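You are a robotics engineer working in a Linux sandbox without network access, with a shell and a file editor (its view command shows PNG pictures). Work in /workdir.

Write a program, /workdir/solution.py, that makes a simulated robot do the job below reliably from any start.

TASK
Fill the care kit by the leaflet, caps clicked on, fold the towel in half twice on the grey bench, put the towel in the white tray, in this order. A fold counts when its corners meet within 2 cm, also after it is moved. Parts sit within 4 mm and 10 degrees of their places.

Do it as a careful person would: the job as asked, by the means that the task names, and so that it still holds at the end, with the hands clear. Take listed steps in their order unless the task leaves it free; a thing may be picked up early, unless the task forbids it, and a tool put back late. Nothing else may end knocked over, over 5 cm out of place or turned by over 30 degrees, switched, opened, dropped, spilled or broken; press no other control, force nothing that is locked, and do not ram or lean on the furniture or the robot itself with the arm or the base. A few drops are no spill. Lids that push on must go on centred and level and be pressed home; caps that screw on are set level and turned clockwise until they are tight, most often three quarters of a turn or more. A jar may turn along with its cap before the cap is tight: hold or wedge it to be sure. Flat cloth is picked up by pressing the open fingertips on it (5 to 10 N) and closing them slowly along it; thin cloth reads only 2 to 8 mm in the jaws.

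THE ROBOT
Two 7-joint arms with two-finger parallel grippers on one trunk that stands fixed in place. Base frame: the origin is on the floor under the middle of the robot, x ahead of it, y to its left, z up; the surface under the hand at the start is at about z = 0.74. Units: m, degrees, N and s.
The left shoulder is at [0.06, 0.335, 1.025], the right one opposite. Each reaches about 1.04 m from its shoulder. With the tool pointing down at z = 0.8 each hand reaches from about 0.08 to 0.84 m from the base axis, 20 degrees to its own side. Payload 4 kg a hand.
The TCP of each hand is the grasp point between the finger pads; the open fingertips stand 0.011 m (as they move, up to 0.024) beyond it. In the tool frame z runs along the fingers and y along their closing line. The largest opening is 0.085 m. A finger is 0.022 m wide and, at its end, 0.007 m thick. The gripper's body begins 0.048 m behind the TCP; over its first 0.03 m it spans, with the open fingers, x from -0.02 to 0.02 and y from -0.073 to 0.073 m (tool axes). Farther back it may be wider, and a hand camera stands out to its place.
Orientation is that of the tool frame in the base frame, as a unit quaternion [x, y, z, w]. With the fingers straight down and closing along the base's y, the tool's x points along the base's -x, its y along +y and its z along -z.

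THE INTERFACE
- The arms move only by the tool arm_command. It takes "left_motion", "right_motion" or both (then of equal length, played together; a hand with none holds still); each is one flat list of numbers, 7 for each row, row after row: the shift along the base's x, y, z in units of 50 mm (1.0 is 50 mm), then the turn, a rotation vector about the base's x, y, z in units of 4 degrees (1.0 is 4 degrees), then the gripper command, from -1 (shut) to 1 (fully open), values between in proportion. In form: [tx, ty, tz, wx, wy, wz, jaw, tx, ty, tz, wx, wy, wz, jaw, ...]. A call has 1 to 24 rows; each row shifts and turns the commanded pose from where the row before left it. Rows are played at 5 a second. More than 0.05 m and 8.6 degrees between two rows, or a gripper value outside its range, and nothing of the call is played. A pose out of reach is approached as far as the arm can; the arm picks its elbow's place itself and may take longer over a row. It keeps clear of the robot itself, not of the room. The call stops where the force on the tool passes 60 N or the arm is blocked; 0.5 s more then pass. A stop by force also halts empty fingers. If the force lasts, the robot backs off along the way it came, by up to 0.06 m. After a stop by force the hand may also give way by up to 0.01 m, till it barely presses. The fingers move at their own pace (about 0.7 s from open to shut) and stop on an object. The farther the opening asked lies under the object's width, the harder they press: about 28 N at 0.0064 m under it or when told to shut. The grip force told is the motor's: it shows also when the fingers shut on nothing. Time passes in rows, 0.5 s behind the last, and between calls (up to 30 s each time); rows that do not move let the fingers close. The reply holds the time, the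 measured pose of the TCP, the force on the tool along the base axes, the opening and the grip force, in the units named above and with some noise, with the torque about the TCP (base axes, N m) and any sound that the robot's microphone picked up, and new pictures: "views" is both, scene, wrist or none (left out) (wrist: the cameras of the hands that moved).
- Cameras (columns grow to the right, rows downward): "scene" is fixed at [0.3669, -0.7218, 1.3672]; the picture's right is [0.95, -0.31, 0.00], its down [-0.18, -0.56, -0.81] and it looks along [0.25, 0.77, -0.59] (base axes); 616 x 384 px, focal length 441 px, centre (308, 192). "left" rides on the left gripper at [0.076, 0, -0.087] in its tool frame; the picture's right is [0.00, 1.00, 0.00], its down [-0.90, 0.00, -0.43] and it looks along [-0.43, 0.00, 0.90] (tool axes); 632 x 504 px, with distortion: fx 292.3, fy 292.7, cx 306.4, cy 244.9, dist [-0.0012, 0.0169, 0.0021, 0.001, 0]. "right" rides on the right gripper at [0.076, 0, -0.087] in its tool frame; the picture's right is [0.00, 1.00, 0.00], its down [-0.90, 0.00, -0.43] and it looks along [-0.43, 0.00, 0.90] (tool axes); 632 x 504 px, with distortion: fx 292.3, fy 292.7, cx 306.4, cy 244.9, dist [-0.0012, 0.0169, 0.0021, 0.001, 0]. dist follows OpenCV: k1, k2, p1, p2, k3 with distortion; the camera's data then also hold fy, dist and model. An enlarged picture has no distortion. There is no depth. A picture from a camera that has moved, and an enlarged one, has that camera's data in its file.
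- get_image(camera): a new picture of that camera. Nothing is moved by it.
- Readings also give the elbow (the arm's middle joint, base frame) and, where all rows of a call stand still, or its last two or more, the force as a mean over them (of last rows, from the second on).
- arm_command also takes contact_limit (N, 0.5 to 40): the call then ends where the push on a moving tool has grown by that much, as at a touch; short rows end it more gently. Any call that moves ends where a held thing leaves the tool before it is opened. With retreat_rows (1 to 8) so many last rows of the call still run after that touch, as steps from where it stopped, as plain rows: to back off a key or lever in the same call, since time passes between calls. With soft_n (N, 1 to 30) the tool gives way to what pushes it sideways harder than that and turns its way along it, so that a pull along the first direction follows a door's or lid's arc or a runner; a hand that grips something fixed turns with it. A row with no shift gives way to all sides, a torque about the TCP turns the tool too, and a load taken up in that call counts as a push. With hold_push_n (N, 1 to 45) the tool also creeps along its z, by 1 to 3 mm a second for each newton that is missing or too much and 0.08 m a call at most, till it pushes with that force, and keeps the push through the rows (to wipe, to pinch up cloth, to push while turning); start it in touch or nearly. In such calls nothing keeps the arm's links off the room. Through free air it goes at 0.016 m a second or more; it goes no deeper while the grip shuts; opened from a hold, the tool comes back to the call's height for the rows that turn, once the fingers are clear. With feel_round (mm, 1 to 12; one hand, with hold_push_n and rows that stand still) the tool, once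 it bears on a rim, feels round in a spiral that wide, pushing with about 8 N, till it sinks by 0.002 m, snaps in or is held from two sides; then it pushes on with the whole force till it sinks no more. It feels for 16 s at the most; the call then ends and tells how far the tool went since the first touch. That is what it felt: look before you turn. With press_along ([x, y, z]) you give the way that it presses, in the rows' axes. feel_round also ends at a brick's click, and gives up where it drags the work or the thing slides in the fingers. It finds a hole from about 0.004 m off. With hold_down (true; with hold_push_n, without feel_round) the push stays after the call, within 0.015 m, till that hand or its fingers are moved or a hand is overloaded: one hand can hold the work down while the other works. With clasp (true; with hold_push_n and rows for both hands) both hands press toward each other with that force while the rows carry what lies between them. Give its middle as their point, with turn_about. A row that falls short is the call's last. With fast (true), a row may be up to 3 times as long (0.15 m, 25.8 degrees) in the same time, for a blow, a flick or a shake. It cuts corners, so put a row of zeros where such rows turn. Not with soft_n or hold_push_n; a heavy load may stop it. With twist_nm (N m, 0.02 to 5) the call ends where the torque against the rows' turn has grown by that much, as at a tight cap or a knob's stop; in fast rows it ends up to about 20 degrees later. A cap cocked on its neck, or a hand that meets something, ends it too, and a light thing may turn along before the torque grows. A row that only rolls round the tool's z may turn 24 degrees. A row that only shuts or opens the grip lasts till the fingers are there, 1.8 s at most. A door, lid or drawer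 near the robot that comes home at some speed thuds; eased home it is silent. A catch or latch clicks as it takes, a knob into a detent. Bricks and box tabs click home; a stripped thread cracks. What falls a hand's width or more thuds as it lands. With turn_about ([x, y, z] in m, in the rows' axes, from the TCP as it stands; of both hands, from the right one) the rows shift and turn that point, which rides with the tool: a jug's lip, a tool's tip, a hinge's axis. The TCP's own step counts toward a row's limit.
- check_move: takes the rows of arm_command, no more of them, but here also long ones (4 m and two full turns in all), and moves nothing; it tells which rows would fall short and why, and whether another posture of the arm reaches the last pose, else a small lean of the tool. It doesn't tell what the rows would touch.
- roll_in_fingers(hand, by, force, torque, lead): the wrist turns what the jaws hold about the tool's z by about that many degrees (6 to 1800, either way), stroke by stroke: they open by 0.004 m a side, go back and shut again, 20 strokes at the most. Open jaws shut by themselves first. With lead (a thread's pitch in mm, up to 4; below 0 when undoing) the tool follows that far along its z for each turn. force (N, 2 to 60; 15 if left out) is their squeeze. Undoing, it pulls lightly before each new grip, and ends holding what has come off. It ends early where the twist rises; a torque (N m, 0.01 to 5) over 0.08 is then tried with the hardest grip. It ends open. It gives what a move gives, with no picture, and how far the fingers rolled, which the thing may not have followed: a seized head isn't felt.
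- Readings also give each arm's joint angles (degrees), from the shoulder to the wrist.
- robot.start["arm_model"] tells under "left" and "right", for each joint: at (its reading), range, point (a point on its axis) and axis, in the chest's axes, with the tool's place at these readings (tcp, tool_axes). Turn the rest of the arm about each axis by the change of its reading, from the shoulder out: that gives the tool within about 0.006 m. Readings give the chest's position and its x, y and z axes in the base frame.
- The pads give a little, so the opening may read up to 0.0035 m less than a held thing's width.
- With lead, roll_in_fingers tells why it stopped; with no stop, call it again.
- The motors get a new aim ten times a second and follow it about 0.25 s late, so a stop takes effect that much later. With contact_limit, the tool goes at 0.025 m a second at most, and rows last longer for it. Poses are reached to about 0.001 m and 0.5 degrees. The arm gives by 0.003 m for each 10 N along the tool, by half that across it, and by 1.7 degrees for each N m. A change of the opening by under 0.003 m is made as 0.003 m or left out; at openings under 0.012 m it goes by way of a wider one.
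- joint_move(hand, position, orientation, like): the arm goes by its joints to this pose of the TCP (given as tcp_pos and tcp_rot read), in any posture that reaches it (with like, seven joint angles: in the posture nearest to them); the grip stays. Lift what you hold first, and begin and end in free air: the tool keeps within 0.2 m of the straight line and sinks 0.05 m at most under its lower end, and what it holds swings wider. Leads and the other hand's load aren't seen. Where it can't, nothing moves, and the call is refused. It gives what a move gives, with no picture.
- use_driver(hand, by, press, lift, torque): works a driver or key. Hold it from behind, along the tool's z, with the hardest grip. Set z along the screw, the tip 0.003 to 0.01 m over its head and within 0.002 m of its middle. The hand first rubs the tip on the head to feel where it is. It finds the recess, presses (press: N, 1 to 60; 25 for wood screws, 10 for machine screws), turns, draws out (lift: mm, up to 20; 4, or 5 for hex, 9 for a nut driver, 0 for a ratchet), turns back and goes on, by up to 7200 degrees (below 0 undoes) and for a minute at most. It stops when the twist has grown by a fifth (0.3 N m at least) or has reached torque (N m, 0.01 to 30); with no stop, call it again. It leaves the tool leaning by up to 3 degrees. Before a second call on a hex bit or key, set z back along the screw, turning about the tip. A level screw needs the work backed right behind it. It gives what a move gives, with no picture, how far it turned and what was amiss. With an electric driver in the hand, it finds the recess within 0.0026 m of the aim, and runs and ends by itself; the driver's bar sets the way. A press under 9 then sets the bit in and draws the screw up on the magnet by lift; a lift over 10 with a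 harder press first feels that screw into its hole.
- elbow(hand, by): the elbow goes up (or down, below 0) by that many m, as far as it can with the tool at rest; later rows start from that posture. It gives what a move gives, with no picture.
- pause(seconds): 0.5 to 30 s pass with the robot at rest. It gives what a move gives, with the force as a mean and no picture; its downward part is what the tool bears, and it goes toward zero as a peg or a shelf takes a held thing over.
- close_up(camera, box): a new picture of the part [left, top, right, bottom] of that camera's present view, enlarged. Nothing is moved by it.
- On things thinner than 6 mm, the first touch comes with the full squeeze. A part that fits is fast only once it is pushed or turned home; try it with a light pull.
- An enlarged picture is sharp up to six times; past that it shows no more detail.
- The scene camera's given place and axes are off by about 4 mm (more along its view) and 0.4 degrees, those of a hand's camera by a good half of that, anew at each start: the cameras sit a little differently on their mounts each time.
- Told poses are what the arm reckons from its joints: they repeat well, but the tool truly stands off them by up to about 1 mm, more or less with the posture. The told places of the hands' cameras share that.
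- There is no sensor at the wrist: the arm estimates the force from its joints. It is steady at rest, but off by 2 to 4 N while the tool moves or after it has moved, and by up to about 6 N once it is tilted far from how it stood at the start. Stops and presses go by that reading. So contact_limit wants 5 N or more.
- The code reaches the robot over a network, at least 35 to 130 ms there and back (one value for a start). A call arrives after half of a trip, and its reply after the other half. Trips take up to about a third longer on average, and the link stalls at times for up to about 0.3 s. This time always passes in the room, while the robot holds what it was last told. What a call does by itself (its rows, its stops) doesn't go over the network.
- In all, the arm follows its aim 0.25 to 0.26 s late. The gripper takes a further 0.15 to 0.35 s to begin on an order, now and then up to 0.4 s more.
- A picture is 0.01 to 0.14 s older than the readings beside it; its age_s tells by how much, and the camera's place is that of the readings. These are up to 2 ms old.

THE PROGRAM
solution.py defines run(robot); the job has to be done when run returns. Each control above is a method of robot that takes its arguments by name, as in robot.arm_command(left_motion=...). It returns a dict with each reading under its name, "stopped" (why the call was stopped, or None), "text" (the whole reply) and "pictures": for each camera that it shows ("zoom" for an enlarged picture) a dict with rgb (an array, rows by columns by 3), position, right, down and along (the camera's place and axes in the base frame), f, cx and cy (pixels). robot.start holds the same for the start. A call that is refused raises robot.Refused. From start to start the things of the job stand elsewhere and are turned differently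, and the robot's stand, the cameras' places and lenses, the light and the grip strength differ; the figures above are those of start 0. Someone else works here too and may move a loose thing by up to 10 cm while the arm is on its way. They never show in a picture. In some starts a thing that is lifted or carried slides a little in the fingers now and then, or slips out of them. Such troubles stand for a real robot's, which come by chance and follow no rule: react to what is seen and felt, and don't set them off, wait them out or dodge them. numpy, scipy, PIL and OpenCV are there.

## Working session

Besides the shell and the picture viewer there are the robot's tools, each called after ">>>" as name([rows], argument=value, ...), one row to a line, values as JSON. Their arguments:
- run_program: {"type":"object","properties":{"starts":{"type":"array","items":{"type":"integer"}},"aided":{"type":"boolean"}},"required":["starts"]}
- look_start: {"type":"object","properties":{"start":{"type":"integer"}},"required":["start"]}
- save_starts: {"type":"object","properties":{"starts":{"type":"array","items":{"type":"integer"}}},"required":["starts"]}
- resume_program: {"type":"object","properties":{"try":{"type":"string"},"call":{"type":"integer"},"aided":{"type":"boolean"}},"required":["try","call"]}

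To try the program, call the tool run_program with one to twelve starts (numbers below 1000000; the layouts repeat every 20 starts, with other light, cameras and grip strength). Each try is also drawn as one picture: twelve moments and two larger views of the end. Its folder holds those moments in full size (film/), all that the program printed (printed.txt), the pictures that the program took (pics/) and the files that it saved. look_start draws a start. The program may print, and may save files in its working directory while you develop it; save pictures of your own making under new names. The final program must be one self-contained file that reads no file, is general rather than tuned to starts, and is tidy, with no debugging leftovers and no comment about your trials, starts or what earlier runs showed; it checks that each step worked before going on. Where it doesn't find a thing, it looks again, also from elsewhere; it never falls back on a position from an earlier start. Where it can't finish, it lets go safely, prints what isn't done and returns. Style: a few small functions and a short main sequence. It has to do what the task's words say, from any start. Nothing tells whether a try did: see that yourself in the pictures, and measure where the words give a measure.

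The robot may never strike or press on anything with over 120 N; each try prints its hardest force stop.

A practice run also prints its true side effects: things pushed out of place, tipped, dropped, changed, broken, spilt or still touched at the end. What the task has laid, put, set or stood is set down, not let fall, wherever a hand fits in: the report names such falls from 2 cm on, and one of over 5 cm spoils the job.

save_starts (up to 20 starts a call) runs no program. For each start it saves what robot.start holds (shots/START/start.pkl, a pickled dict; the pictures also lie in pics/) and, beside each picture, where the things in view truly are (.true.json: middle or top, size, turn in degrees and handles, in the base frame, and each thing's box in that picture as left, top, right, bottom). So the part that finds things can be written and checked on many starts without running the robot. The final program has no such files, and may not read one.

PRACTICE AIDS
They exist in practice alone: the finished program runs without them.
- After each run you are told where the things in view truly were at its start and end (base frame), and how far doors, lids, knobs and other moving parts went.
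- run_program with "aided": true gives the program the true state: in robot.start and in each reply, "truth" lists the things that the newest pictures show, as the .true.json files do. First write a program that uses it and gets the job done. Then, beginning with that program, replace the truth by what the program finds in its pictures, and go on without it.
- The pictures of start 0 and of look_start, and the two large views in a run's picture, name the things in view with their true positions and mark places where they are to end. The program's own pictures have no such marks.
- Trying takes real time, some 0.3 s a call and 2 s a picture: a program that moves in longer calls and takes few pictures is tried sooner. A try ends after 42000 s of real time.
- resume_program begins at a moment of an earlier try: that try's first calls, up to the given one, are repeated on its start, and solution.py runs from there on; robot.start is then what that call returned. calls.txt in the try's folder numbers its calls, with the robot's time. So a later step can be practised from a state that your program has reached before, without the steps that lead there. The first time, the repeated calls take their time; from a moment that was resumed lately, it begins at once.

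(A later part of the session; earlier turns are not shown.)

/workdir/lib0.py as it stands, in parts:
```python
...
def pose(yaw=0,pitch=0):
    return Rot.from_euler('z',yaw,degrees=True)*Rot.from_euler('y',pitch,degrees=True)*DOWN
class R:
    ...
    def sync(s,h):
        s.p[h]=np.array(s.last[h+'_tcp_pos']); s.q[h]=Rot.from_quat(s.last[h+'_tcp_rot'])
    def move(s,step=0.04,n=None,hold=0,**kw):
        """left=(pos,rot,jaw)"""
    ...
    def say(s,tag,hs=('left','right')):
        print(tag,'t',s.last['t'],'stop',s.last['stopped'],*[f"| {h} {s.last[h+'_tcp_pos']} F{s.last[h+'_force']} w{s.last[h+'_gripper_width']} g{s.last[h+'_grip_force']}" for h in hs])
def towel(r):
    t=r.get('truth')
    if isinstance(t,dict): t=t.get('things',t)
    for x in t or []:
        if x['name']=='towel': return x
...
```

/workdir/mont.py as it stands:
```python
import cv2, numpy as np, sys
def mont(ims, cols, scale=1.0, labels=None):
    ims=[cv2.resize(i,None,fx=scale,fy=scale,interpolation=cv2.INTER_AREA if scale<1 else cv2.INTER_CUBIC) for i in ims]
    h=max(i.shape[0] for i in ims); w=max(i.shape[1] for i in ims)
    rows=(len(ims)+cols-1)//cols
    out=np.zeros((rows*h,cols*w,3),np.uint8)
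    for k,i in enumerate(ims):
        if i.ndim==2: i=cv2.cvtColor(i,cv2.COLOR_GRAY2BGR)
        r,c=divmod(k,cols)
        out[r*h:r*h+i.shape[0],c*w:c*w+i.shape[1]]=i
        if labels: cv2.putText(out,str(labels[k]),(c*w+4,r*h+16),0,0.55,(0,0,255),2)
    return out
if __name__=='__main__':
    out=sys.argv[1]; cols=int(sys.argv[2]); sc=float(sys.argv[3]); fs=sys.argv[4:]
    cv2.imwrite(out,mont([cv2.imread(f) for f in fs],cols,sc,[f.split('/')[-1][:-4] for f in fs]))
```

>>> run_program(starts=[15], aided=true)

```text
start 15: the program ran to its end; ended at 23 s after 9 calls; force stops 0; side effects: dry towel is still touched; picture: runs/005_start15/film.png
truly, at the start (base frame, m): white tray middle [0.511, -0.341, 0.751], turned -175.0 degrees; lens mist bottle middle [0.452, -0.35, 0.781], turned -175.0 degrees; black dust blower middle [0.565, -0.338, 0.79], turned -175.0 degrees; anti-fog dropper middle [0.566, -0.278, 0.774], turned -175.0 degrees; seal grease pot middle [0.506, -0.283, 0.761], turned -175.0 degrees; purple lens brush middle [0.447, -0.288, 0.773], turned -175.0 degrees; yellow swab tube middle [0.504, -0.345, 0.775], turned -175.0 degrees; blue mist cap middle [0.568, -0.222, 0.756], turned -175.0 degrees; green dropper cap middle [0.434, -0.233, 0.754], turned -175.0 degrees; orange grease lid middle [0.521, -0.226, 0.749], turned -175.0 degrees; purple brush cap middle [0.474, -0.229, 0.757], turned -175.0 degrees; towel middle [0.483, 0.056, 0.769], its own corners [[0.567, -0.013, 0.741], [0.558, 0.096, 0.741], [0.41, 0.082, 0.742], [0.431, 0.009, 0.741]], 29% lying open; grey bench top [0.648, -0.336, 0.74], turned 90.0 degrees; white tray top [0.507, -0.286, 0.744], turned -175.0 degrees; care kit leaflet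 middle [0.773, -0.239, 0.873], turned -85.0 degrees
truly, at the end (base frame, m): white tray middle [0.511, -0.341, 0.751], turned -175.0 degrees; lens mist bottle middle [0.452, -0.35, 0.781], turned -175.0 degrees; black dust blower middle [0.565, -0.338, 0.79], turned -175.0 degrees; anti-fog dropper middle [0.566, -0.278, 0.774], turned -175.0 degrees; seal grease pot middle [0.506, -0.283, 0.761], turned -175.0 degrees; purple lens brush middle [0.447, -0.288, 0.773], turned -175.0 degrees; yellow swab tube middle [0.504, -0.345, 0.775], turned -175.0 degrees; blue mist cap middle [0.568, -0.222, 0.756], turned -175.0 degrees; green dropper cap middle [0.434, -0.233, 0.754], turned -175.0 degrees; orange grease lid middle [0.521, -0.226, 0.749], turned -175.0 degrees; purple brush cap middle [0.474, -0.229, 0.757], turned -175.0 degrees; towel middle [0.467, 0.069, 0.99], its own corners [[0.511, 0.046, 1.167], [0.481, 0.056, 0.932], [0.432, 0.109, 0.81], [0.541, 0.045, 0.934]], 12% lying open; grey bench top [0.648, -0.336, 0.74], turned 90.0 degrees; white tray top [0.507, -0.286, 0.744], turned -175.0 degrees
above t 5.0 stop None | left [0.5624, -0.0006, 0.85] F[-1.0, -2.0, -0.3] w0.0552 g0.1 | right [0.2997, -0.4004, 0.9497] F[1.3, -0.2, -0.6] w0.0852 g0.1
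    ([[0.567, -0.013, 0.741], [0.558, 0.096, 0.741], [0.41, 0.082, 0.742], [0.431, 0.009, 0.741]], 0.29) 8.0
low t 6.2 stop None | left [0.5615, -0.0002, 0.7653] F[-0.7, -0.1, -0.6] w0.0552 g0.1 | right [0.2997, -0.4003, 0.9497] F[1.1, 0.1, -0.4] w0.0852 g0.0
    ([[0.58, -0.007, 0.741], [0.558, 0.097, 0.741], [0.409, 0.082, 0.741], [0.43, 0.007, 0.741]], 0.3) 11.3
touch t 7.3 stop stopped in row 3 (left hand): the force on the tool changed by as much as was asked; the commanded pose now lies on the row's line, as far along as the tool got | left [0.5621, -0.0009, 0.7616] F[-0.7, -0.7, 0.5] w0.0556 g0.6 | right [0.2997, -0.4003, 0.9497] F[1.3, 0.1, -0.4] w0.0852 g0.0
    ([[0.581, -0.008, 0.741], [0.558, 0.097, 0.741], [0.409, 0.082, 0.741], [0.43, 0.007, 0.741]], 0.3) 17.8
shut t 16.6 stop None | left [0.5632, -0.0016, 0.7655] F[-2.4, -1.3, 7.9] w0.0067 g5.2 | right [0.2996, -0.4003, 0.9497] F[1.3, 0.1, -0.5] w0.0852 g0.2
    ([[0.594, -0.015, 0.746], [0.557, 0.096, 0.741], [0.409, 0.082, 0.742], [0.43, 0.007, 0.741]], 0.28) 106.5
lift1 t 18.2 stop None | left [0.5609, 0.0008, 0.8438] F[0.1, -2.2, -0.7] w0.0024 g41.0 | right [0.2997, -0.4003, 0.9497] F[1.3, -0.1, -0.5] w0.0852 g0.0
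    ([[0.593, -0.015, 0.818], [0.556, 0.092, 0.741], [0.409, 0.082, 0.741], [0.43, 0.007, 0.741]], 0.29) 118.6
lift2 t 20.8 stop None | left [0.4782, 0.0614, 0.9933] F[1.1, -0.8, -1.4] w0.0024 g40.9 | right [0.2999, -0.4002, 0.9496] F[0.9, -0.1, -0.5] w0.0852 g0.0
    ([[0.51, 0.046, 0.967], [0.555, 0.055, 0.758], [0.409, 0.082, 0.741], [0.467, 0.007, 0.741]], 0.18) 132.9
lift3 t 23.4 stop None | left [0.479, 0.0613, 1.1933] F[0.8, -0.1, -1.5] w0.0019 g40.7 | right [0.2999, -0.4002, 0.9497] F[1.0, -0.2, -0.4] w0.0852 g0.1
    ([[0.511, 0.046, 1.167], [0.481, 0.052, 0.932], [0.432, 0.103, 0.81], [0.542, 0.043, 0.935]], 0.12) 149.0
```

```bash
cd /workdir; ls runs/005_start15/pics/*.png; python3 mont.py viz/a.png 3 0.8 runs/005_start15/pics/00[1-9]*.png
```

```text
runs/005_start15/pics/000_left.png
runs/005_start15/pics/000_right.png
runs/005_start15/pics/000_scene.png
runs/005_start15/pics/002_left.png
runs/005_start15/pics/005_left.png
runs/005_start15/pics/006_left.png
runs/005_start15/pics/008_left.png
runs/005_start15/pics/008_scene.png
runs/005_start15/pics/009_left.png
runs/005_start15/pics/009_scene.png
runs/005_start15/pics/010_left.png
runs/005_start15/pics/010_scene.png
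runs/005_start15/pics/011_right.png
```

View /workdir/viz/a.png

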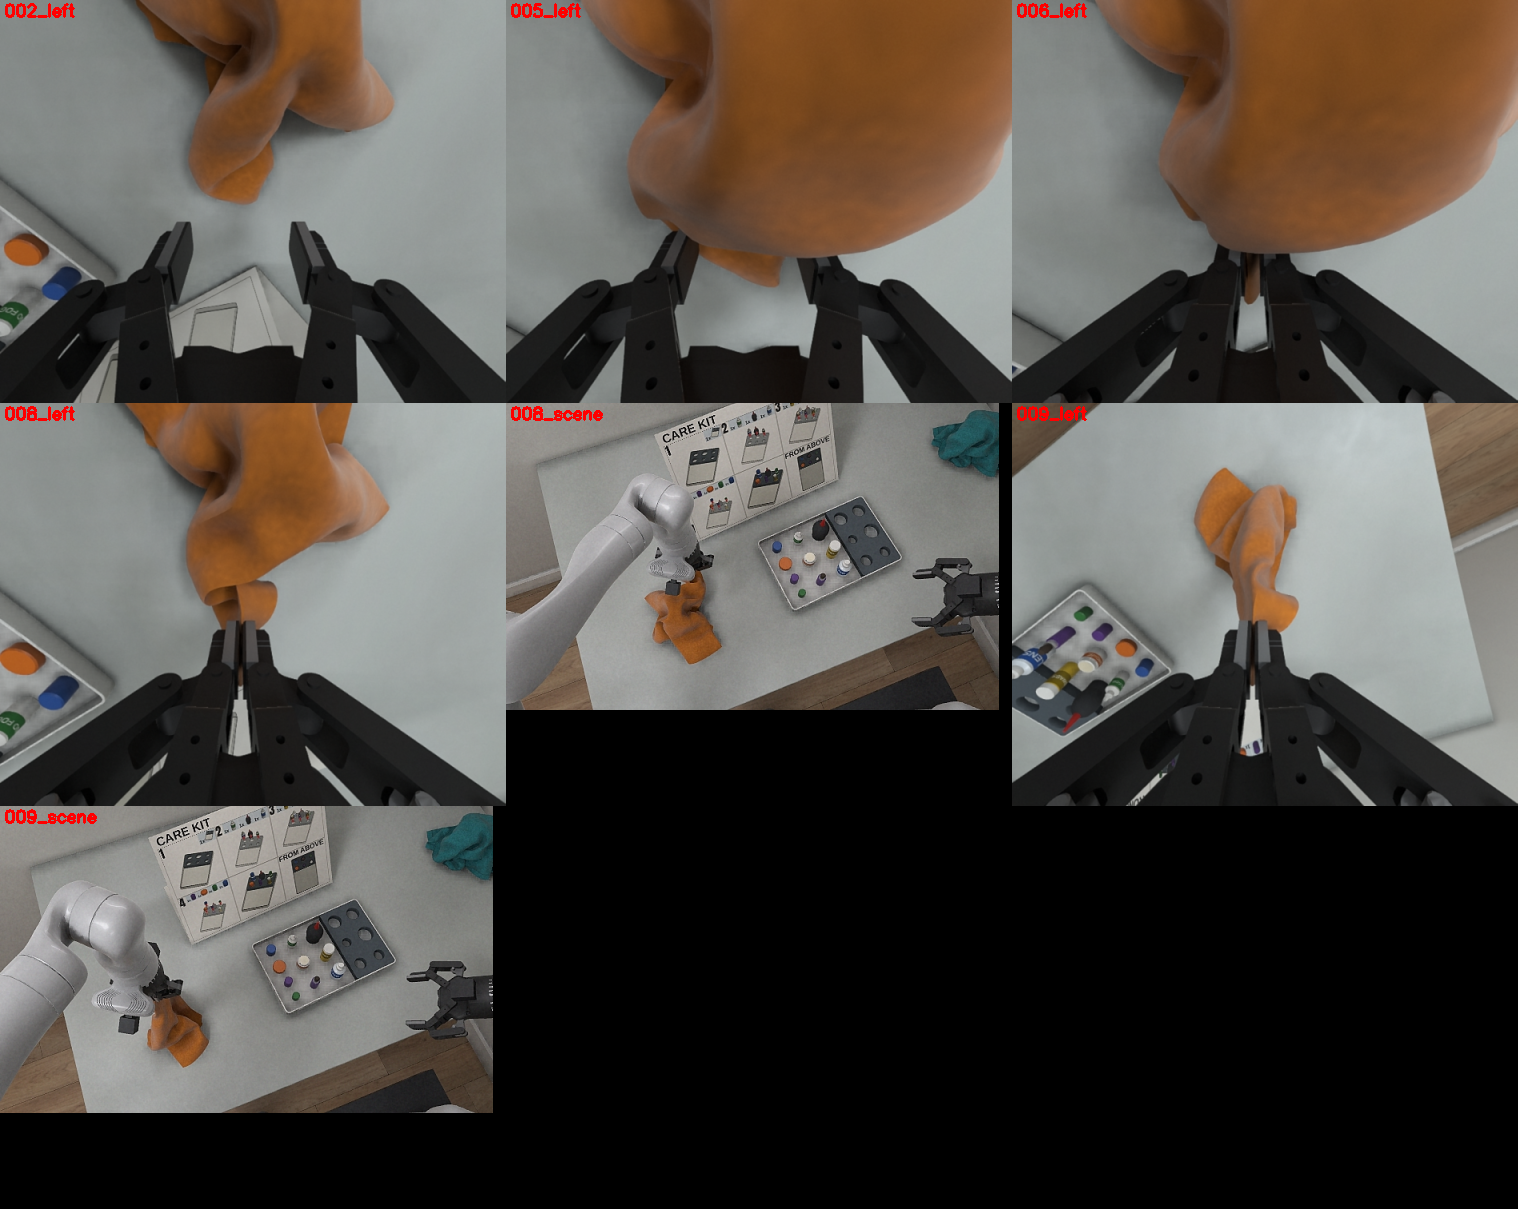

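View /workdir/runs/005_start15/film.png

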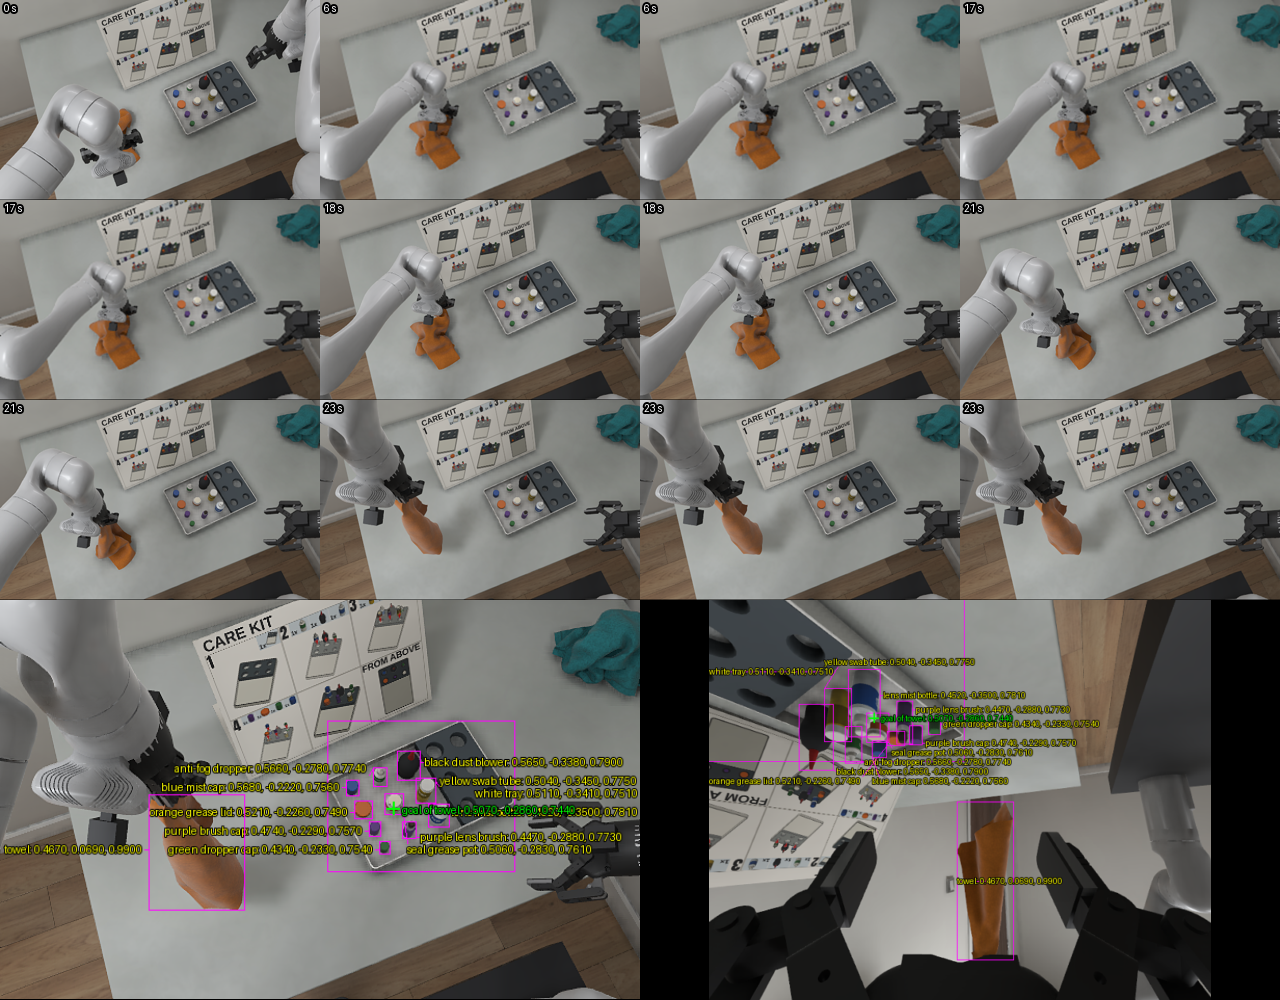

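```bash
cd /workdir
cat > kin.py <<'E'
import numpy as np, pickle
from scipy.spatial.transform import Rotation as Rot
class Arm:
    def __init__(s,start,h):
        m=start['arm_model'][h]; C=np.array(start['chest axes']).T; c=np.array(start['chest position'])
        s.at=np.radians(m['at']); s.lim=np.radians(m['range'])
        s.pt=np.array(m['point'])@C.T+c; s.ax=np.array(m['axis'])@C.T; s.ax/=np.linalg.norm(s.ax,axis=1)[:,None]
        s.tcp=C@np.array(m['tcp'])+c; s.R=Rot.from_matrix(C@np.array(m['tool_axes']).T).as_matrix()
    def fk(s,q):
        R=np.eye(3); t=np.zeros(3); P=[];A=[]
        Rs=Rot.from_rotvec(s.ax*(q-s.at)[:,None]).as_matrix()
        for i in range(7):
            P.append(R@s.pt[i]+t); A.append(R@s.ax[i])
            t=t+R@(s.pt[i]-Rs[i]@s.pt[i]); R=R@Rs[i]
        return R@s.tcp+t,R@s.R,np.array(P),np.array(A)
    def ik(s,p,rot,q0,it=60):
        q=np.array(q0,float)
        for _ in range(it):
            x,R,P,A=s.fk(q)
            e=np.r_[p-x,0.3*Rot.from_matrix(rot.as_matrix()@R.T).as_rotvec()]
            if np.linalg.norm(e)<1e-4: break
            J=np.r_[np.cross(A,x-P).T,0.3*A.T]
            dq=J.T@np.linalg.solve(J@J.T+1e-3*np.eye(6),e)
            q=np.clip(q+dq*min(1,0.3/np.abs(dq).max()),s.lim[:,0],s.lim[:,1])
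        return q,np.linalg.norm(e)
E
python3 - <<'E'
from kin import *
from lib0 import pose
np.set_printoptions(precision=0,suppress=True,linewidth=200)
for s in range(20):
    d=pickle.load(open(f'shots/{s}/start.pkl','rb'))
    print(s,np.array(d['left_joint angles']),np.array(d['right_joint angles']),d['right_elbow'])
d=pickle.load(open('shots/0/start.pkl','rb'))
for h in ['left','right']:
    A=Arm(d,h)
    for z in [0.765,1.08]:
      print(h,z)
      for x in [0.25,0.35,0.45,0.55,0.65]:
        row=[]
        for y in [-0.2,-0.1,0,0.1,0.2,0.3,0.4]:
            q0=np.radians([0,30,0,80,0,70,0]); lim=A.lim.copy(); A.lim[6]=[-9,9]
            q,e=A.ik(np.array([x,y,z]),pose(180),q0,200); A.lim=lim
            row.append(f"{np.degrees(q[3]):4.0f}/{np.degrees(q[5]):3.0f}/{np.degrees(q[6]):4.0f}" if e<1e-3 else '      --     ')
        print(x,*row)
E
```

```text
0 [ -4.  33. -42.  80.  23.  75. 141.] [-38.  39. -68.  83.  36.  82. 150.] [0.2601, -0.499, 1.3541]
1 [ 43.  23.  -7.  83.   3.  74. 130.] [  25.   21.   51.   92.  -17.   75. -151.] [0.205, -0.271, 1.4159]
2 [ 24.  19. -25.  86.   8.  77. 130.] [  30.   28.   61.   80.  -25.   86. -151.] [0.241, -0.2328, 1.3921]
3 [ 43.  21.  -4.  83.   2.  76. 133.] [  -8.   30.   32.   82.  -16.   73. -138.] [0.2721, -0.3671, 1.3859]
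4 [ 42.  20.  -4.  85.   2.  75. 133.] [  36.   34.   76.   96.  -34.   77. -135.] [0.261, -0.1939, 1.3688]
5 [ 34.  41.  -1.  42.   1.  97. 145.] [  22.   20.   55.   91.  -17.   77. -145.] [0.204, -0.2802, 1.4169]
6 [ 17.  23. -22.  77.   8.  82. 141.] [-41.  35. -82.  87.  34.  88. 139.] [0.2301, -0.4911, 1.3749]
7 [ 42.  22.  -7.  83.   3.  74. 131.] [  29.   18.   66.   88.  -16.   84. -143.] [0.18, -0.2731, 1.424]
8 [ 52.  24.   6.  80.  -3.  76. 134.] [  10.   11.   41.   89.   -7.   83. -148.] [0.1429, -0.3219, 1.4368]
9 [-24.  22. -66.  88.  20.  84. 138.] [-10.  30. -46.  78.  21.  82. 145.] [0.2601, -0.374, 1.393]
10 [ 46.  25.  -3.  83.   2.  72. 130.] [ -10.   28.   31.   82.  -14.   74. -138.] [0.254, -0.3701, 1.396]
11 [ 52.  24.   4.  74.  -2.  83. 132.] [ -13.   28.   29.   82.  -13.   74. -137.] [0.2507, -0.3821, 1.3962]
12 [ 44.  22.  -4.  83.   2.  76. 132.] [   9.   24.   44.   88.  -17.   76. -142.] [0.2321, -0.3109, 1.4081]
13 [ 34.  23. -21.  72.   8.  86. 126.] [   4.   28.   43.   80.  -19.   79. -141.] [0.264, -0.322, 1.3931]
14 [ -4.  33. -45.  73.  22.  83. 141.] [-49.  34. -88.  88.  34.  90. 142.] [0.1999, -0.5099, 1.379]
15 [ 24.  19. -26.  88.   8.  76. 130.] [  22.   23.   57.   89.  -20.   79. -143.] [0.2211, -0.274, 1.4099]
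16 [ 38.  17.  -5.  90.   2.  74. 136.] [  30.   30.   63.   84.  -27.   82. -146.] [0.2529, -0.2299, 1.3851]
17 [ 24.  19. -26.  87.   8.  76. 130.] [-46.  34. -86.  88.  34.  89. 141.] [0.2112, -0.502, 1.378]
18 [  2.  33. -38.  74.  20.  79. 142.] [  26.   33.   52.   82.  -26.   77. -153.] [0.274, -0.2339, 1.374]
19 [ 43.  24.  -7.  84.   3.  72. 130.] [   4.   18.   40.  100.  -13.   67. -140.] [0.196, -0.3279, 1.423]
left 0.765
0.25   80/ 48/ -72  101/ 35/ -69  119/ 24/ -62  134/ 13/ -52       --            --            --     
0.35   70/ 54/ -63   91/ 42/ -58  108/ 31/ -50  121/ 23/ -40  131/ 16/ -25  135/ 13/  -6  134/ 13/  13
0.45   53/ 64/ -54   76/ 50/ -49   93/ 41/ -41  105/ 33/ -31  113/ 28/ -19  117/ 25/  -5  116/ 26/  10
0.55   21/ 82/ -47   55/ 63/ -42   73/ 52/ -35   86/ 45/ -26   94/ 40/ -15   97/ 38/  -4   96/ 38/   9
0.65       --        11/ 88/ -36   46/ 68/ -29   61/ 59/ -21   70/ 54/ -12   73/ 52/  -3   73/ 52/   7
left 1.08
0.25   48/ 95/ -75   72/ 86/ -72   89/ 81/ -64  101/ 80/ -50  110/ 81/ -30  113/ 83/  -6  113/ 82/  17
0.35   33/102/ -63   61/ 90/ -60   79/ 83/ -52   91/ 81/ -40   99/ 80/ -24  103/ 80/  -6  102/ 80/  14
0.45       --        43/ 98/ -49   63/ 89/ -42   76/ 84/ -32   84/ 82/ -19   88/ 81/  -4   87/ 81/  11
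0.55       --            --        39/ 99/ -35   55/ 92/ -26   64/ 88/ -15   68/ 87/  -3   67/ 87/   9
0.65       --            --            --        13/113/ -21   33/102/ -12   39/ 99/  -3   37/100/   7
right 0.765
0.25       --       134/ 13/ -52  119/ 24/ -62  101/ 35/ -69   80/ 48/ -72   53/ 64/ -74       --     
0.35  131/ 16/ -25  121/ 23/ -40  108/ 31/ -50   91/ 42/ -58   70/ 54/ -63   38/ 72/ -66       --     
0.45  113/ 28/ -19  105/ 33/ -31   93/ 41/ -41   76/ 50/ -49   53/ 64/ -54       --            --     
0.55   94/ 40/ -15   86/ 45/ -26   73/ 52/ -35   55/ 62/ -42   21/ 82/ -47       --            --     
0.65   70/ 54/ -12   61/ 59/ -21   46/ 68/ -29   11/ 87/ -36       --            --            --     
right 1.08
0.25  110/ 81/ -30  101/ 80/ -50   89/ 81/ -64   72/ 86/ -72   49/ 95/ -75       --            --     
0.35   99/ 80/ -24   91/ 81/ -40   79/ 83/ -52   61/ 90/ -60   33/102/ -63       --            --     
0.45   84/ 82/ -19   76/ 84/ -32   63/ 89/ -42   43/ 98/ -50       --            --            --     
0.55   64/ 88/ -15   55/ 92/ -26   39/ 99/ -35       --            --            --            --     
0.65   33/102/ -12   13/113/ -21       --            --            --            --            --     
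```

```bash
cd /workdir; cat >> lib0.py <<'E'
from kin import Arm
import time
def tilt(yaw,lean=(0,0)):
    """tool down with this yaw, fingers leaning toward the horizontal direction lean (degrees)"""
    return Rot.from_rotvec([lean[1],-lean[0],0],degrees=True)*pose(yaw)
def ext(w): return 0.011+np.sqrt(0.0575**2-(w/2-0.0055)**2)-0.044
def jaw(w): return w/0.0425-1
def jm(a,h,p,q):
    A=Arm(a.r.start if 'arm_model' in a.r.start else __import__('pickle').load(open('/workdir/shots/0/start.pkl','rb')),h)
    lim=A.lim.copy(); A.lim[6]=[-9,9]
    j,e=A.ik(np.array(p),q,np.radians([0,30,0,80,0,70,0]),200); j=(np.degrees(j)+180)%360-180
    a.last=a.r.joint_move(hand=h,position=list(map(float,p)),orientation=q.as_quat().tolist(),like=j.tolist())
    a.p[h]=np.array(p,float); a.q[h]=q
    print('jm',h,j.round(),a.last[h+'_joint angles'],e,a.last['t'])
T0=time.time()
def rep(a,tag,hs=('left','right')):
    a.say(tag,hs); t=towel(a.last); print('      ',t and (t['own_corners'],t['lies_open'],t['top_z']), round(time.time()-T0,1),flush=True)
E
cat > solution.py <<'E'
import sys; sys.path.insert(0,'/workdir')
from lib0 import *
def run(robot):
    a=R(robot)
    tw=towel(robot.start); C=np.array(tw['own_corners']); c=np.array(tw['centre'])
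    G={}
    for h,k in(('right',0),('left',1)):
        d=c-C[k]; d[2]=0; G[h]=C[k]+0.015*d/np.linalg.norm(d); G[h][2]=0.74
    u=G['left']-G['right']; u/=np.linalg.norm(u); ang=np.degrees(np.arctan2(u[1],u[0]))-90
    Q={'left':tilt(270+ang,-15*u[:2]),'right':tilt(90+ang,15*u[:2])}
    w=0.045
    at=lambda h,up:G[h]-Q[h].apply([0,0,1])*ext(w)+[0,0,up+0.003]
    jm(a,'left',at('left',0.2)+0.04*u,Q['left']); jm(a,'right',at('right',0.2)-0.04*u,Q['right'])
    a.move(**{h:(at(h,0.08),None,jaw(w)) for h in G},views='wrist'); rep(a,'above')
    a.move(**{h:(at(h,0.0),None,None) for h in G},step=0.02); rep(a,'down')
    a.move(**{h:(at(h,-0.002),None,-1) for h in G},n=5,hold=2,views='wrist'); rep(a,'shut')
    m=np.array([c[0]+0.05,c[1]+0.04,1.06]); Q2={'left':tilt(270,(0,-10)),'right':tilt(90,(10,15))}
    s={'left':1,'right':-1}
    a.move(**{h:(m+[0,s[h]*0.09,0],Q2[h],None) for h in G},step=0.03,views='both'); rep(a,'up')
    a.move(**{h:(m+[0,s[h]*0.15,0],Q2[h],None) for h in G},step=0.004,contact_limit=5,views='both'); rep(a,'spread')
    print(np.linalg.norm(a.p['left']-a.p['right']))
E
```

```text
(no output)
```

>>> run_program(starts=[15,4,9], aided=true)

```text
start 15: the program ran to its end; ended at 31 s after 7 calls; force stops 0; side effects: dry towel is still touched; picture: runs/006_start15/film.png
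truly, at the start (base frame, m): white tray middle [0.511, -0.341, 0.751], turned -175.0 degrees; lens mist bottle middle [0.452, -0.35, 0.781], turned -175.0 degrees; black dust blower middle [0.565, -0.338, 0.79], turned -175.0 degrees; anti-fog dropper middle [0.566, -0.278, 0.774], turned -175.0 degrees; seal grease pot middle [0.506, -0.283, 0.761], turned -175.0 degrees; purple lens brush middle [0.447, -0.288, 0.773], turned -175.0 degrees; yellow swab tube middle [0.504, -0.345, 0.775], turned -175.0 degrees; blue mist cap middle [0.568, -0.222, 0.756], turned -175.0 degrees; green dropper cap middle [0.434, -0.233, 0.754], turned -175.0 degrees; orange grease lid middle [0.521, -0.226, 0.749], turned -175.0 degrees; purple brush cap middle [0.474, -0.229, 0.757], turned -175.0 degrees; towel middle [0.483, 0.056, 0.769], its own corners [[0.567, -0.013, 0.741], [0.558, 0.096, 0.741], [0.41, 0.082, 0.742], [0.431, 0.009, 0.741]], 29% lying open; grey bench top [0.648, -0.336, 0.74], turned 90.0 degrees; white tray top [0.507, -0.286, 0.744], turned -175.0 degrees; care kit leaflet middle [0.773, -0.239, 0.873], turned -85.0 degrees
truly, at the end (base frame, m): white tray middle [0.511, -0.341, 0.751], turned -175.0 degrees; blue mist cap middle [0.568, -0.222, 0.756], turned -175.0 degrees; green dropper cap middle [0.434, -0.233, 0.754], turned -175.0 degrees; orange grease lid middle [0.521, -0.226, 0.749], turned -175.0 degrees; purple brush cap middle [0.474, -0.229, 0.757], turned -175.0 degrees; towel middle [0.518, 0.092, 0.959], its own corners [[0.531, 0.016, 1.036], [0.535, 0.189, 1.03], [0.522, 0.154, 0.794], [0.545, 0.044, 0.85]], 13% lying open; care kit leaflet middle [0.773, -0.239, 0.873], turned -85.0 degrees
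jm left [ 24.  29.  15.  87. -24.  63. -96.] [23.8, 28.5, 15.6, 87.1, -24.5, 63.0, -95.9] 7.897886886331173e-05 12.1
jm right [ 28.  37.  12.  72. -23.  70. -94.] [28.2, 36.5, 12.3, 72.7, -23.4, 69.8, -94.2] 3.912199812769192e-05 15.3
above t 16.6 stop None | left [0.5438, 0.0948, 0.8438] F[-1.0, -0.1, 0.2] w0.0456 g0.1 | right [0.5566, -0.0088, 0.8445] F[0.2, 0.0, 0.8] w0.0449 g0.0
       ([[0.567, -0.013, 0.741], [0.558, 0.096, 0.741], [0.41, 0.082, 0.742], [0.431, 0.009, 0.741]], 0.29, 0.839) 23.5
down t 18.0 stop None | left [0.5444, 0.0946, 0.7656] F[-2.3, 0.0, 5.6] w0.0456 g0.7 | right [0.557, -0.0087, 0.7657] F[-0.5, 0.5, 3.1] w0.0449 g1.0
       ([[0.565, -0.013, 0.744], [0.553, 0.105, 0.741], [0.408, 0.082, 0.741], [0.43, 0.008, 0.741]], 0.29, 0.79) 30.5
shut t 26.5 stop None | left [0.5453, 0.095, 0.768] F[-0.4, -1.0, 8.8] w0.0084 g8.7 | right [0.557, -0.008, 0.7679] F[-1.8, 0.3, 10.6] w0.004 g41.4
       ([[0.558, -0.012, 0.74], [0.553, 0.106, 0.741], [0.408, 0.082, 0.742], [0.432, 0.007, 0.741]], 0.28, 0.788) 115.2
up t 29.3 stop None | left [0.5306, 0.1753, 1.0621] F[-2.9, -18.3, -0.8] w0.0029 g38.4 | right [0.5291, 0.0176, 1.0622] F[-1.1, 17.5, -0.3] w0.004 g41.1
       ([[0.534, 0.014, 1.035], [0.537, 0.19, 1.029], [0.533, 0.156, 0.801], [0.559, 0.037, 0.851]], 0.14, 1.061) 142.3
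spread t 30.5 stop stopped in row 3 (right hand): the force on the tool changed by as much as was asked; the commanded pose now lies on the row's line, as far along as the tool got | left [0.5291, 0.1743, 1.0633] F[-0.7, -7.8, 1.2] w0.0029 g39.4 | right [0.5257, 0.0194, 1.0627] F[-0.4, 6.1, 0.2] w0.004 g40.6
       ([[0.531, 0.016, 1.036], [0.535, 0.189, 1.03], [0.525, 0.154, 0.794], [0.545, 0.043, 0.85]], 0.13, 1.062) 152.6
0.1549384716589137

start 4: the program ran to its end; ended at 27 s after 7 calls; force stops 0; side effects: dry towel is still touched; picture: runs/006_start4/film.png
truly, at the start (base frame, m): white tray middle [0.471, -0.333, 0.751], turned -21.0 degrees; lens mist bottle middle [0.529, -0.351, 0.781], turned -21.0 degrees; black dust blower middle [0.421, -0.312, 0.79], turned -21.0 degrees; anti-fog dropper middle [0.394, -0.365, 0.774], turned -21.0 degrees; seal grease pot middle [0.45, -0.387, 0.761], turned -21.0 degrees; purple lens brush middle [0.506, -0.409, 0.773], turned -21.0 degrees; yellow swab tube middle [0.479, -0.332, 0.775], turned -21.0 degrees; blue mist cap middle [0.369, -0.415, 0.756], turned -21.0 degrees; green dropper cap middle [0.494, -0.464, 0.754], turned -21.0 degrees; orange grease lid middle [0.412, -0.432, 0.749], turned -21.0 degrees; purple brush cap middle [0.456, -0.449, 0.757], turned -21.0 degrees; towel middle [0.496, 0.055, 0.766], its own corners [[0.594, 0.018, 0.742], [0.575, 0.106, 0.741], [0.416, 0.062, 0.742], [0.464, -0.017, 0.741]], 29% lying open; grey bench top [0.698, -0.286, 0.74], turned 90.0 degrees; white tray top [0.451, -0.384, 0.744], turned -21.0 degrees
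truly, at the end (base frame, m): white tray middle [0.471, -0.333, 0.751], turned -21.0 degrees; lens mist bottle middle [0.529, -0.351, 0.781], turned -21.0 degrees; black dust blower middle [0.421, -0.312, 0.79], turned -21.0 degrees; anti-fog dropper middle [0.394, -0.365, 0.774], turned -21.0 degrees; seal grease pot middle [0.45, -0.387, 0.761], turned -21.0 degrees; purple lens brush middle [0.506, -0.409, 0.773], turned -21.0 degrees; yellow swab tube middle [0.479, -0.332, 0.775], turned -21.0 degrees; green dropper cap middle [0.494, -0.464, 0.754], turned -21.0 degrees; orange grease lid middle [0.412, -0.432, 0.749], turned -21.0 degrees; purple brush cap middle [0.456, -0.449, 0.757], turned -21.0 degrees; towel middle [0.544, 0.097, 0.961], its own corners [[0.579, 0.021, 0.995], [0.558, 0.175, 1.026], [0.534, 0.156, 0.793], [0.609, 0.042, 0.884]], 11% lying open; grey bench top [0.698, -0.286, 0.74], turned 90.0 degrees; care kit leaflet middle [0.824, -0.148, 0.873], turned -85.0 degrees
jm left [  24.   29.   17.   87.  -25.   62. -101.] [23.8, 28.8, 17.2, 86.8, -25.5, 62.0, -100.8] 6.317413779810258e-06 12.5
jm right [ 28.  43.  11.  60. -23.  77. -91.] [27.8, 43.3, 11.3, 59.5, -23.3, 77.2, -91.4] 4.4834848812571145e-05 16.2
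above t 17.8 stop None | left [0.5606, 0.1039, 0.8437] F[0.8, 0.0, -0.3] w0.0452 g0.1 | right [0.5808, 0.0181, 0.8438] F[0.5, 0.7, 0.9] w0.0452 g0.0
       ([[0.594, 0.018, 0.742], [0.575, 0.106, 0.741], [0.416, 0.062, 0.742], [0.464, -0.017, 0.741]], 0.29, 0.834) 24.6
down t 19.2 stop None | left [0.5612, 0.1037, 0.7649] F[-0.7, 0.7, 3.9] w0.0452 g0.0 | right [0.5814, 0.018, 0.7664] F[-0.1, -0.6, 4.5] w0.0456 g0.9
       ([[0.595, 0.023, 0.741], [0.571, 0.094, 0.741], [0.416, 0.062, 0.742], [0.464, -0.017, 0.741]], 0.29, 0.816) 30.2
shut t 22.8 stop None | left [0.5618, 0.1024, 0.7671] F[0.3, -0.3, 8.5] w0.0031 g35.9 | right [0.584, 0.0179, 0.7688] F[-1.1, -0.8, 10.6] w0.0035 g28.7
       ([[0.591, 0.028, 0.741], [0.576, 0.097, 0.741], [0.42, 0.058, 0.742], [0.473, -0.019, 0.741]], 0.26, 0.81) 59.1
up t 25.9 stop None | left [0.5446, 0.1781, 1.0616] F[1.0, -10.5, 0.4] w0.0031 g35.2 | right [0.543, 0.0116, 1.0619] F[-2.6, 11.3, 1.2] w0.0027 g26.2
       ([[0.578, 0.023, 0.992], [0.558, 0.176, 1.025], [0.556, 0.157, 0.794], [0.609, 0.034, 0.88]], 0.11, 1.064) 88.4
spread t 27.1 stop stopped in row 3 (left hand): the force on the tool changed by as much as was asked; the commanded pose now lies on the row's line, as far along as the tool got | left [0.5447, 0.1774, 1.0626] F[0.9, -4.7, 0.3] w0.0031 g35.4 | right [0.5412, 0.0133, 1.0642] F[-1.3, 4.7, 0.2] w0.0027 g25.6
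       ([[0.579, 0.021, 0.995], [0.558, 0.175, 1.026], [0.539, 0.158, 0.792], [0.611, 0.041, 0.885]], 0.11, 1.065) 100.7
0.1641451187212096

start 9: the program ran to its end; ended at 42 s after 7 calls; force stops 0; side effects: dry towel is still touched; picture: runs/006_start9/film.png
truly, at the start (base frame, m): white tray middle [0.533, -0.183, 0.751], turned -176.0 degrees; lens mist bottle middle [0.473, -0.191, 0.781], turned -176.0 degrees; black dust blower middle [0.587, -0.182, 0.79], turned -176.0 degrees; anti-fog dropper middle [0.589, -0.121, 0.774], turned -176.0 degrees; seal grease pot middle [0.529, -0.125, 0.761], turned -176.0 degrees; purple lens brush middle [0.469, -0.129, 0.773], turned -176.0 degrees; yellow swab tube middle [0.526, -0.187, 0.775], turned -176.0 degrees; blue mist cap middle [0.592, -0.065, 0.756], turned -176.0 degrees; green dropper cap middle [0.458, -0.073, 0.754], turned -176.0 degrees; orange grease lid middle [0.545, -0.068, 0.749], turned -176.0 degrees; purple brush cap middle [0.498, -0.071, 0.757], turned -176.0 degrees; towel middle [0.571, 0.153, 0.77], its own corners [[0.656, 0.087, 0.745], [0.645, 0.192, 0.741], [0.493, 0.175, 0.742], [0.519, 0.091, 0.741]], 28% lying open; grey bench top [0.748, -0.236, 0.74], turned 90.0 degrees; white tray top [0.53, -0.128, 0.744], turned -176.0 degrees; care kit leaflet middle [0.868, -0.1, 0.873], turned -90.0 degrees
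truly, at the end (base frame, m): white tray middle [0.533, -0.183, 0.751], turned -176.0 degrees; lens mist bottle middle [0.473, -0.191, 0.781], turned -176.0 degrees; black dust blower middle [0.587, -0.182, 0.79], turned -176.0 degrees; anti-fog dropper middle [0.589, -0.121, 0.774], turned -176.0 degrees; seal grease pot middle [0.529, -0.125, 0.761], turned -176.0 degrees; purple lens brush middle [0.469, -0.129, 0.773], turned -176.0 degrees; yellow swab tube middle [0.526, -0.187, 0.775], turned -176.0 degrees; blue mist cap middle [0.592, -0.065, 0.756], turned -176.0 degrees; green dropper cap middle [0.458, -0.073, 0.754], turned -176.0 degrees; orange grease lid middle [0.545, -0.068, 0.749], turned -176.0 degrees; purple brush cap middle [0.498, -0.071, 0.757], turned -176.0 degrees; towel middle [0.617, 0.205, 0.965], its own corners [[0.638, 0.15, 0.998], [0.62, 0.275, 1.038], [0.603, 0.293, 0.81], [0.67, 0.151, 0.875]], 12% lying open; grey bench top [0.748, -0.236, 0.74], turned 90.0 degrees; white tray top [0.53, -0.128, 0.744], turned -176.0 degrees; care kit leaflet middle [0.868, -0.1, 0.873], turned -90.0 degrees
jm left [ 11.  38.  17.  71. -26.  73. -88.] [10.1, 37.6, 15.3, 70.9, -25.6, 72.6, -88.3] 9.960225015187136e-06 12.1
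jm right [  29.   58.   12.   28.  -25.   90. -106.] [29.0, 58.4, 11.2, 28.5, -24.0, 89.4, -105.8] 5.4264250282768185e-05 25.5
above t 26.9 stop None | left [0.6309, 0.1903, 0.8442] F[-0.4, 1.6, 0.3] w0.0448 g0.1 | right [0.645, 0.0907, 0.844] F[-0.1, 0.7, -0.2] w0.0452 g0.2
       ([[0.656, 0.087, 0.745], [0.645, 0.192, 0.741], [0.493, 0.175, 0.742], [0.519, 0.091, 0.741]], 0.28, 0.838) 39.2
down t 28.4 stop None | left [0.6316, 0.1907, 0.7656] F[-0.9, 1.0, 4.5] w0.0452 g0.5 | right [0.6455, 0.091, 0.765] F[2.3, 4.1, 5.7] w0.0456 g0.4
       ([[0.67, 0.09, 0.74], [0.644, 0.192, 0.741], [0.492, 0.176, 0.742], [0.519, 0.091, 0.741]], 0.3, 0.803) 47.3
shut t 37.2 stop None | left [0.6324, 0.1906, 0.7679] F[-1.7, 0.5, 9.0] w0.0104 g22.6 | right [0.6448, 0.0914, 0.7675] F[-0.1, 1.9, 8.6] w0.008 g4.2
       ([[0.65, 0.089, 0.74], [0.631, 0.192, 0.741], [0.496, 0.176, 0.742], [0.523, 0.091, 0.741]], 0.26, 0.801) 132.8
up t 40.3 stop None | left [0.6205, 0.2731, 1.0617] F[-1.8, -13.5, -0.7] w0.0044 g23.5 | right [0.6159, 0.113, 1.0607] F[-0.5, 14.5, -1.4] w0.0036 g23.6
       ([[0.639, 0.148, 0.994], [0.621, 0.277, 1.036], [0.621, 0.296, 0.81], [0.674, 0.147, 0.872]], 0.12, 1.064) 160.1
spread t 41.6 stop stopped in row 3 (left hand): the force on the tool changed by as much as was asked; the commanded pose now lies on the row's line, as far along as the tool got | left [0.6195, 0.2717, 1.0641] F[-1.1, -4.4, -0.2] w0.0044 g23.6 | right [0.6128, 0.1151, 1.0639] F[-0.8, 6.5, 0.0] w0.0036 g24.2
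       ([[0.638, 0.151, 0.998], [0.62, 0.275, 1.038], [0.605, 0.29, 0.808], [0.672, 0.159, 0.876]], 0.12, 1.067) 172.3
0.1567433890152947
```

```bash
cd /workdir; ls -l --time-style=full-iso runs/006_start*/solution.py runs/006_start*/film.png | cut -c30-; ls runs/006_start15/pics/*.png | xargs -n1 basename | tr '\n' ' '; python3 - <<'E'
from mont import *
import glob
fs=[]
for s in (15,4,9):
    f=sorted(glob.glob(f'runs/006_start{s}/pics/*.png'))
    fs+=[f[3],f[4],f[-3],f[-1]]
cv2.imwrite('viz/a.png',mont([cv2.imread(f) for f in fs],4,0.62,[f[-14:] for f in fs]))
E
```

```text
850 1970-01-01 00:00:00.000000000 +0000 runs/006_start15/film.png
280 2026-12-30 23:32:30.287067520 +0000 runs/006_start15/solution.py
484 1970-01-01 00:00:00.000000000 +0000 runs/006_start4/film.png
280 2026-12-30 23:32:29.025490178 +0000 runs/006_start4/solution.py
206 1970-01-01 00:00:00.000000000 +0000 runs/006_start9/film.png
280 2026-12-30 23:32:30.947353222 +0000 runs/006_start9/solution.py
000_left.png 000_right.png 000_scene.png 004_left.png 004_right.png 007_left.png 007_right.png 009_left.png 009_right.png 009_scene.png 010_left.png 010_right.png 010_scene.png 
```

View /workdir/viz/a.png

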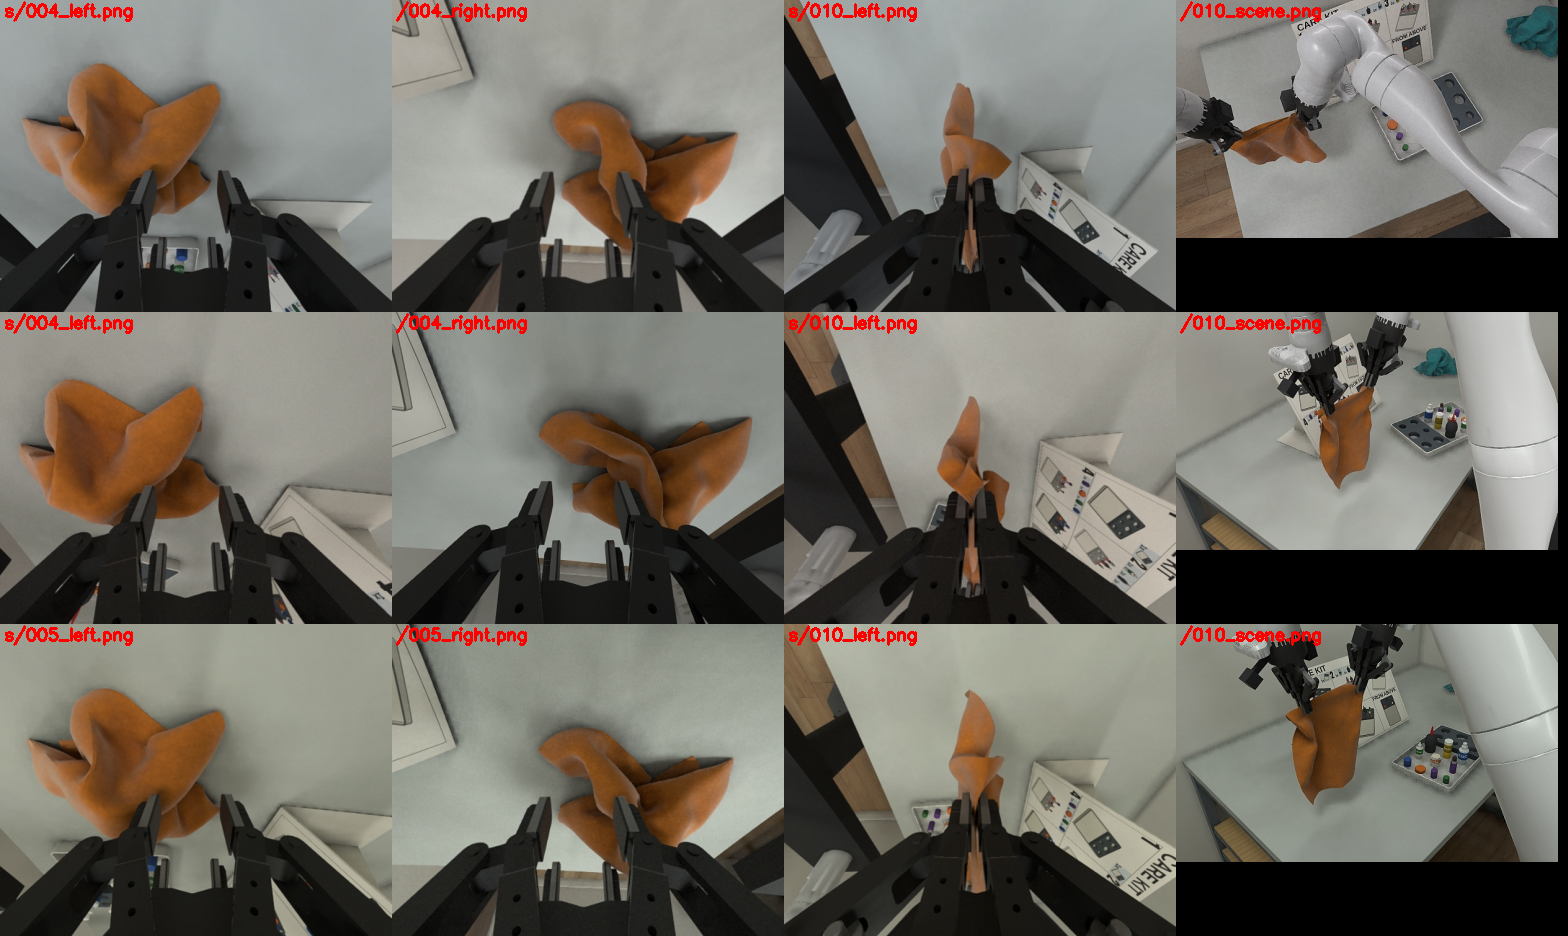

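```bash
cd /workdir
cat >> lib0.py <<'E'
def path(a,pts,**kw):
    """pts: dict hand -> list of (pos,rot,jaw), one per row"""
    rows={}
    for h,L in pts.items():
        p,q,j=a.p[h],a.q[h],a.j[h]; rows[h]=[]
        for P,Q,J in L:
            P=p if P is None else np.array(P,float); Q=q if Q is None else Q; J=j if J is None else J
            rows[h].append(np.r_[(P-p)/0.05,np.degrees((Q*q.inv()).as_rotvec())/4,J]); p,q,j=P,Q,J
        a.p[h],a.q[h],a.j[h]=p,q,j
    N=len(next(iter(rows.values())))
    for k in range(0,N,24):
        b=dict(kw)
        if k+24<N: b.pop('views',None)
        a.last=a.r.arm_command(**{h+'_motion':np.ravel(rows[h][k:k+24]).tolist() for h in rows},**b)
        if a.last['stopped']:
            for h in rows: a.sync(h)
            break
from scipy.spatial.transform import Slerp
def slerp(q0,q1,t): return Rot.from_rotvec((q1*q0.inv()).as_rotvec()*t)*q0
S={'left':1,'right':-1}
def lay(a,x0,y0,half,L=0.27):
    QH={'left':tilt(270,(0,-5)),'right':tilt(90,(5,10))}
    a.move(**{h:([x0,y0+S[h]*half,0.764+L+0.02],QH[h],None) for h in S},step=0.03)
    QL={'left':tilt(270,(-10,0)),'right':tilt(90,(10,5))}
    n=16; pts={h:[] for h in S}
    for k in range(1,n+1):
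        t=k/n
        for h in S: pts[h].append(([x0-0.02+(L+0.03)*np.sin(t*np.pi/2)**1.0*0.35+(L+0.03)*t*0.65,y0+S[h]*half,0.775+(L+0.01)*(1-t)],slerp(QH[h],QL[h],t),None))
    path(a,pts); rep(a,'laid')
    a.move(**{h:(a.p[h]+[0.005,0,0.004],None,jaw(0.04)) for h in S},n=2,hold=1)
    a.move(**{h:(a.p[h]+[0.02,0,0.1],None,None) for h in S})
def look(a,x,y):
    a.move(left=([x,y+0.076,1.05],tilt(270,(0,25)),1),right=([x-0.1,y-0.35,1.0],None,1),views='both'); rep(a,'look')
E
cat > solution.py <<'E'
import sys; sys.path.insert(0,'/workdir')
from lib0 import *
def run(robot):
    a=R(robot); a.j={'left':-1,'right':-1}
    half=np.linalg.norm(a.p['left']-a.p['right'])/2
    x0,y0=0.31,0.06
    lay(a,x0,y0,half,L=0.25)
    look(a,x0+0.13,y0)
    C=np.array(towel(a.last)['own_corners'])
    print(C)
E
```

```text
(no output)
```

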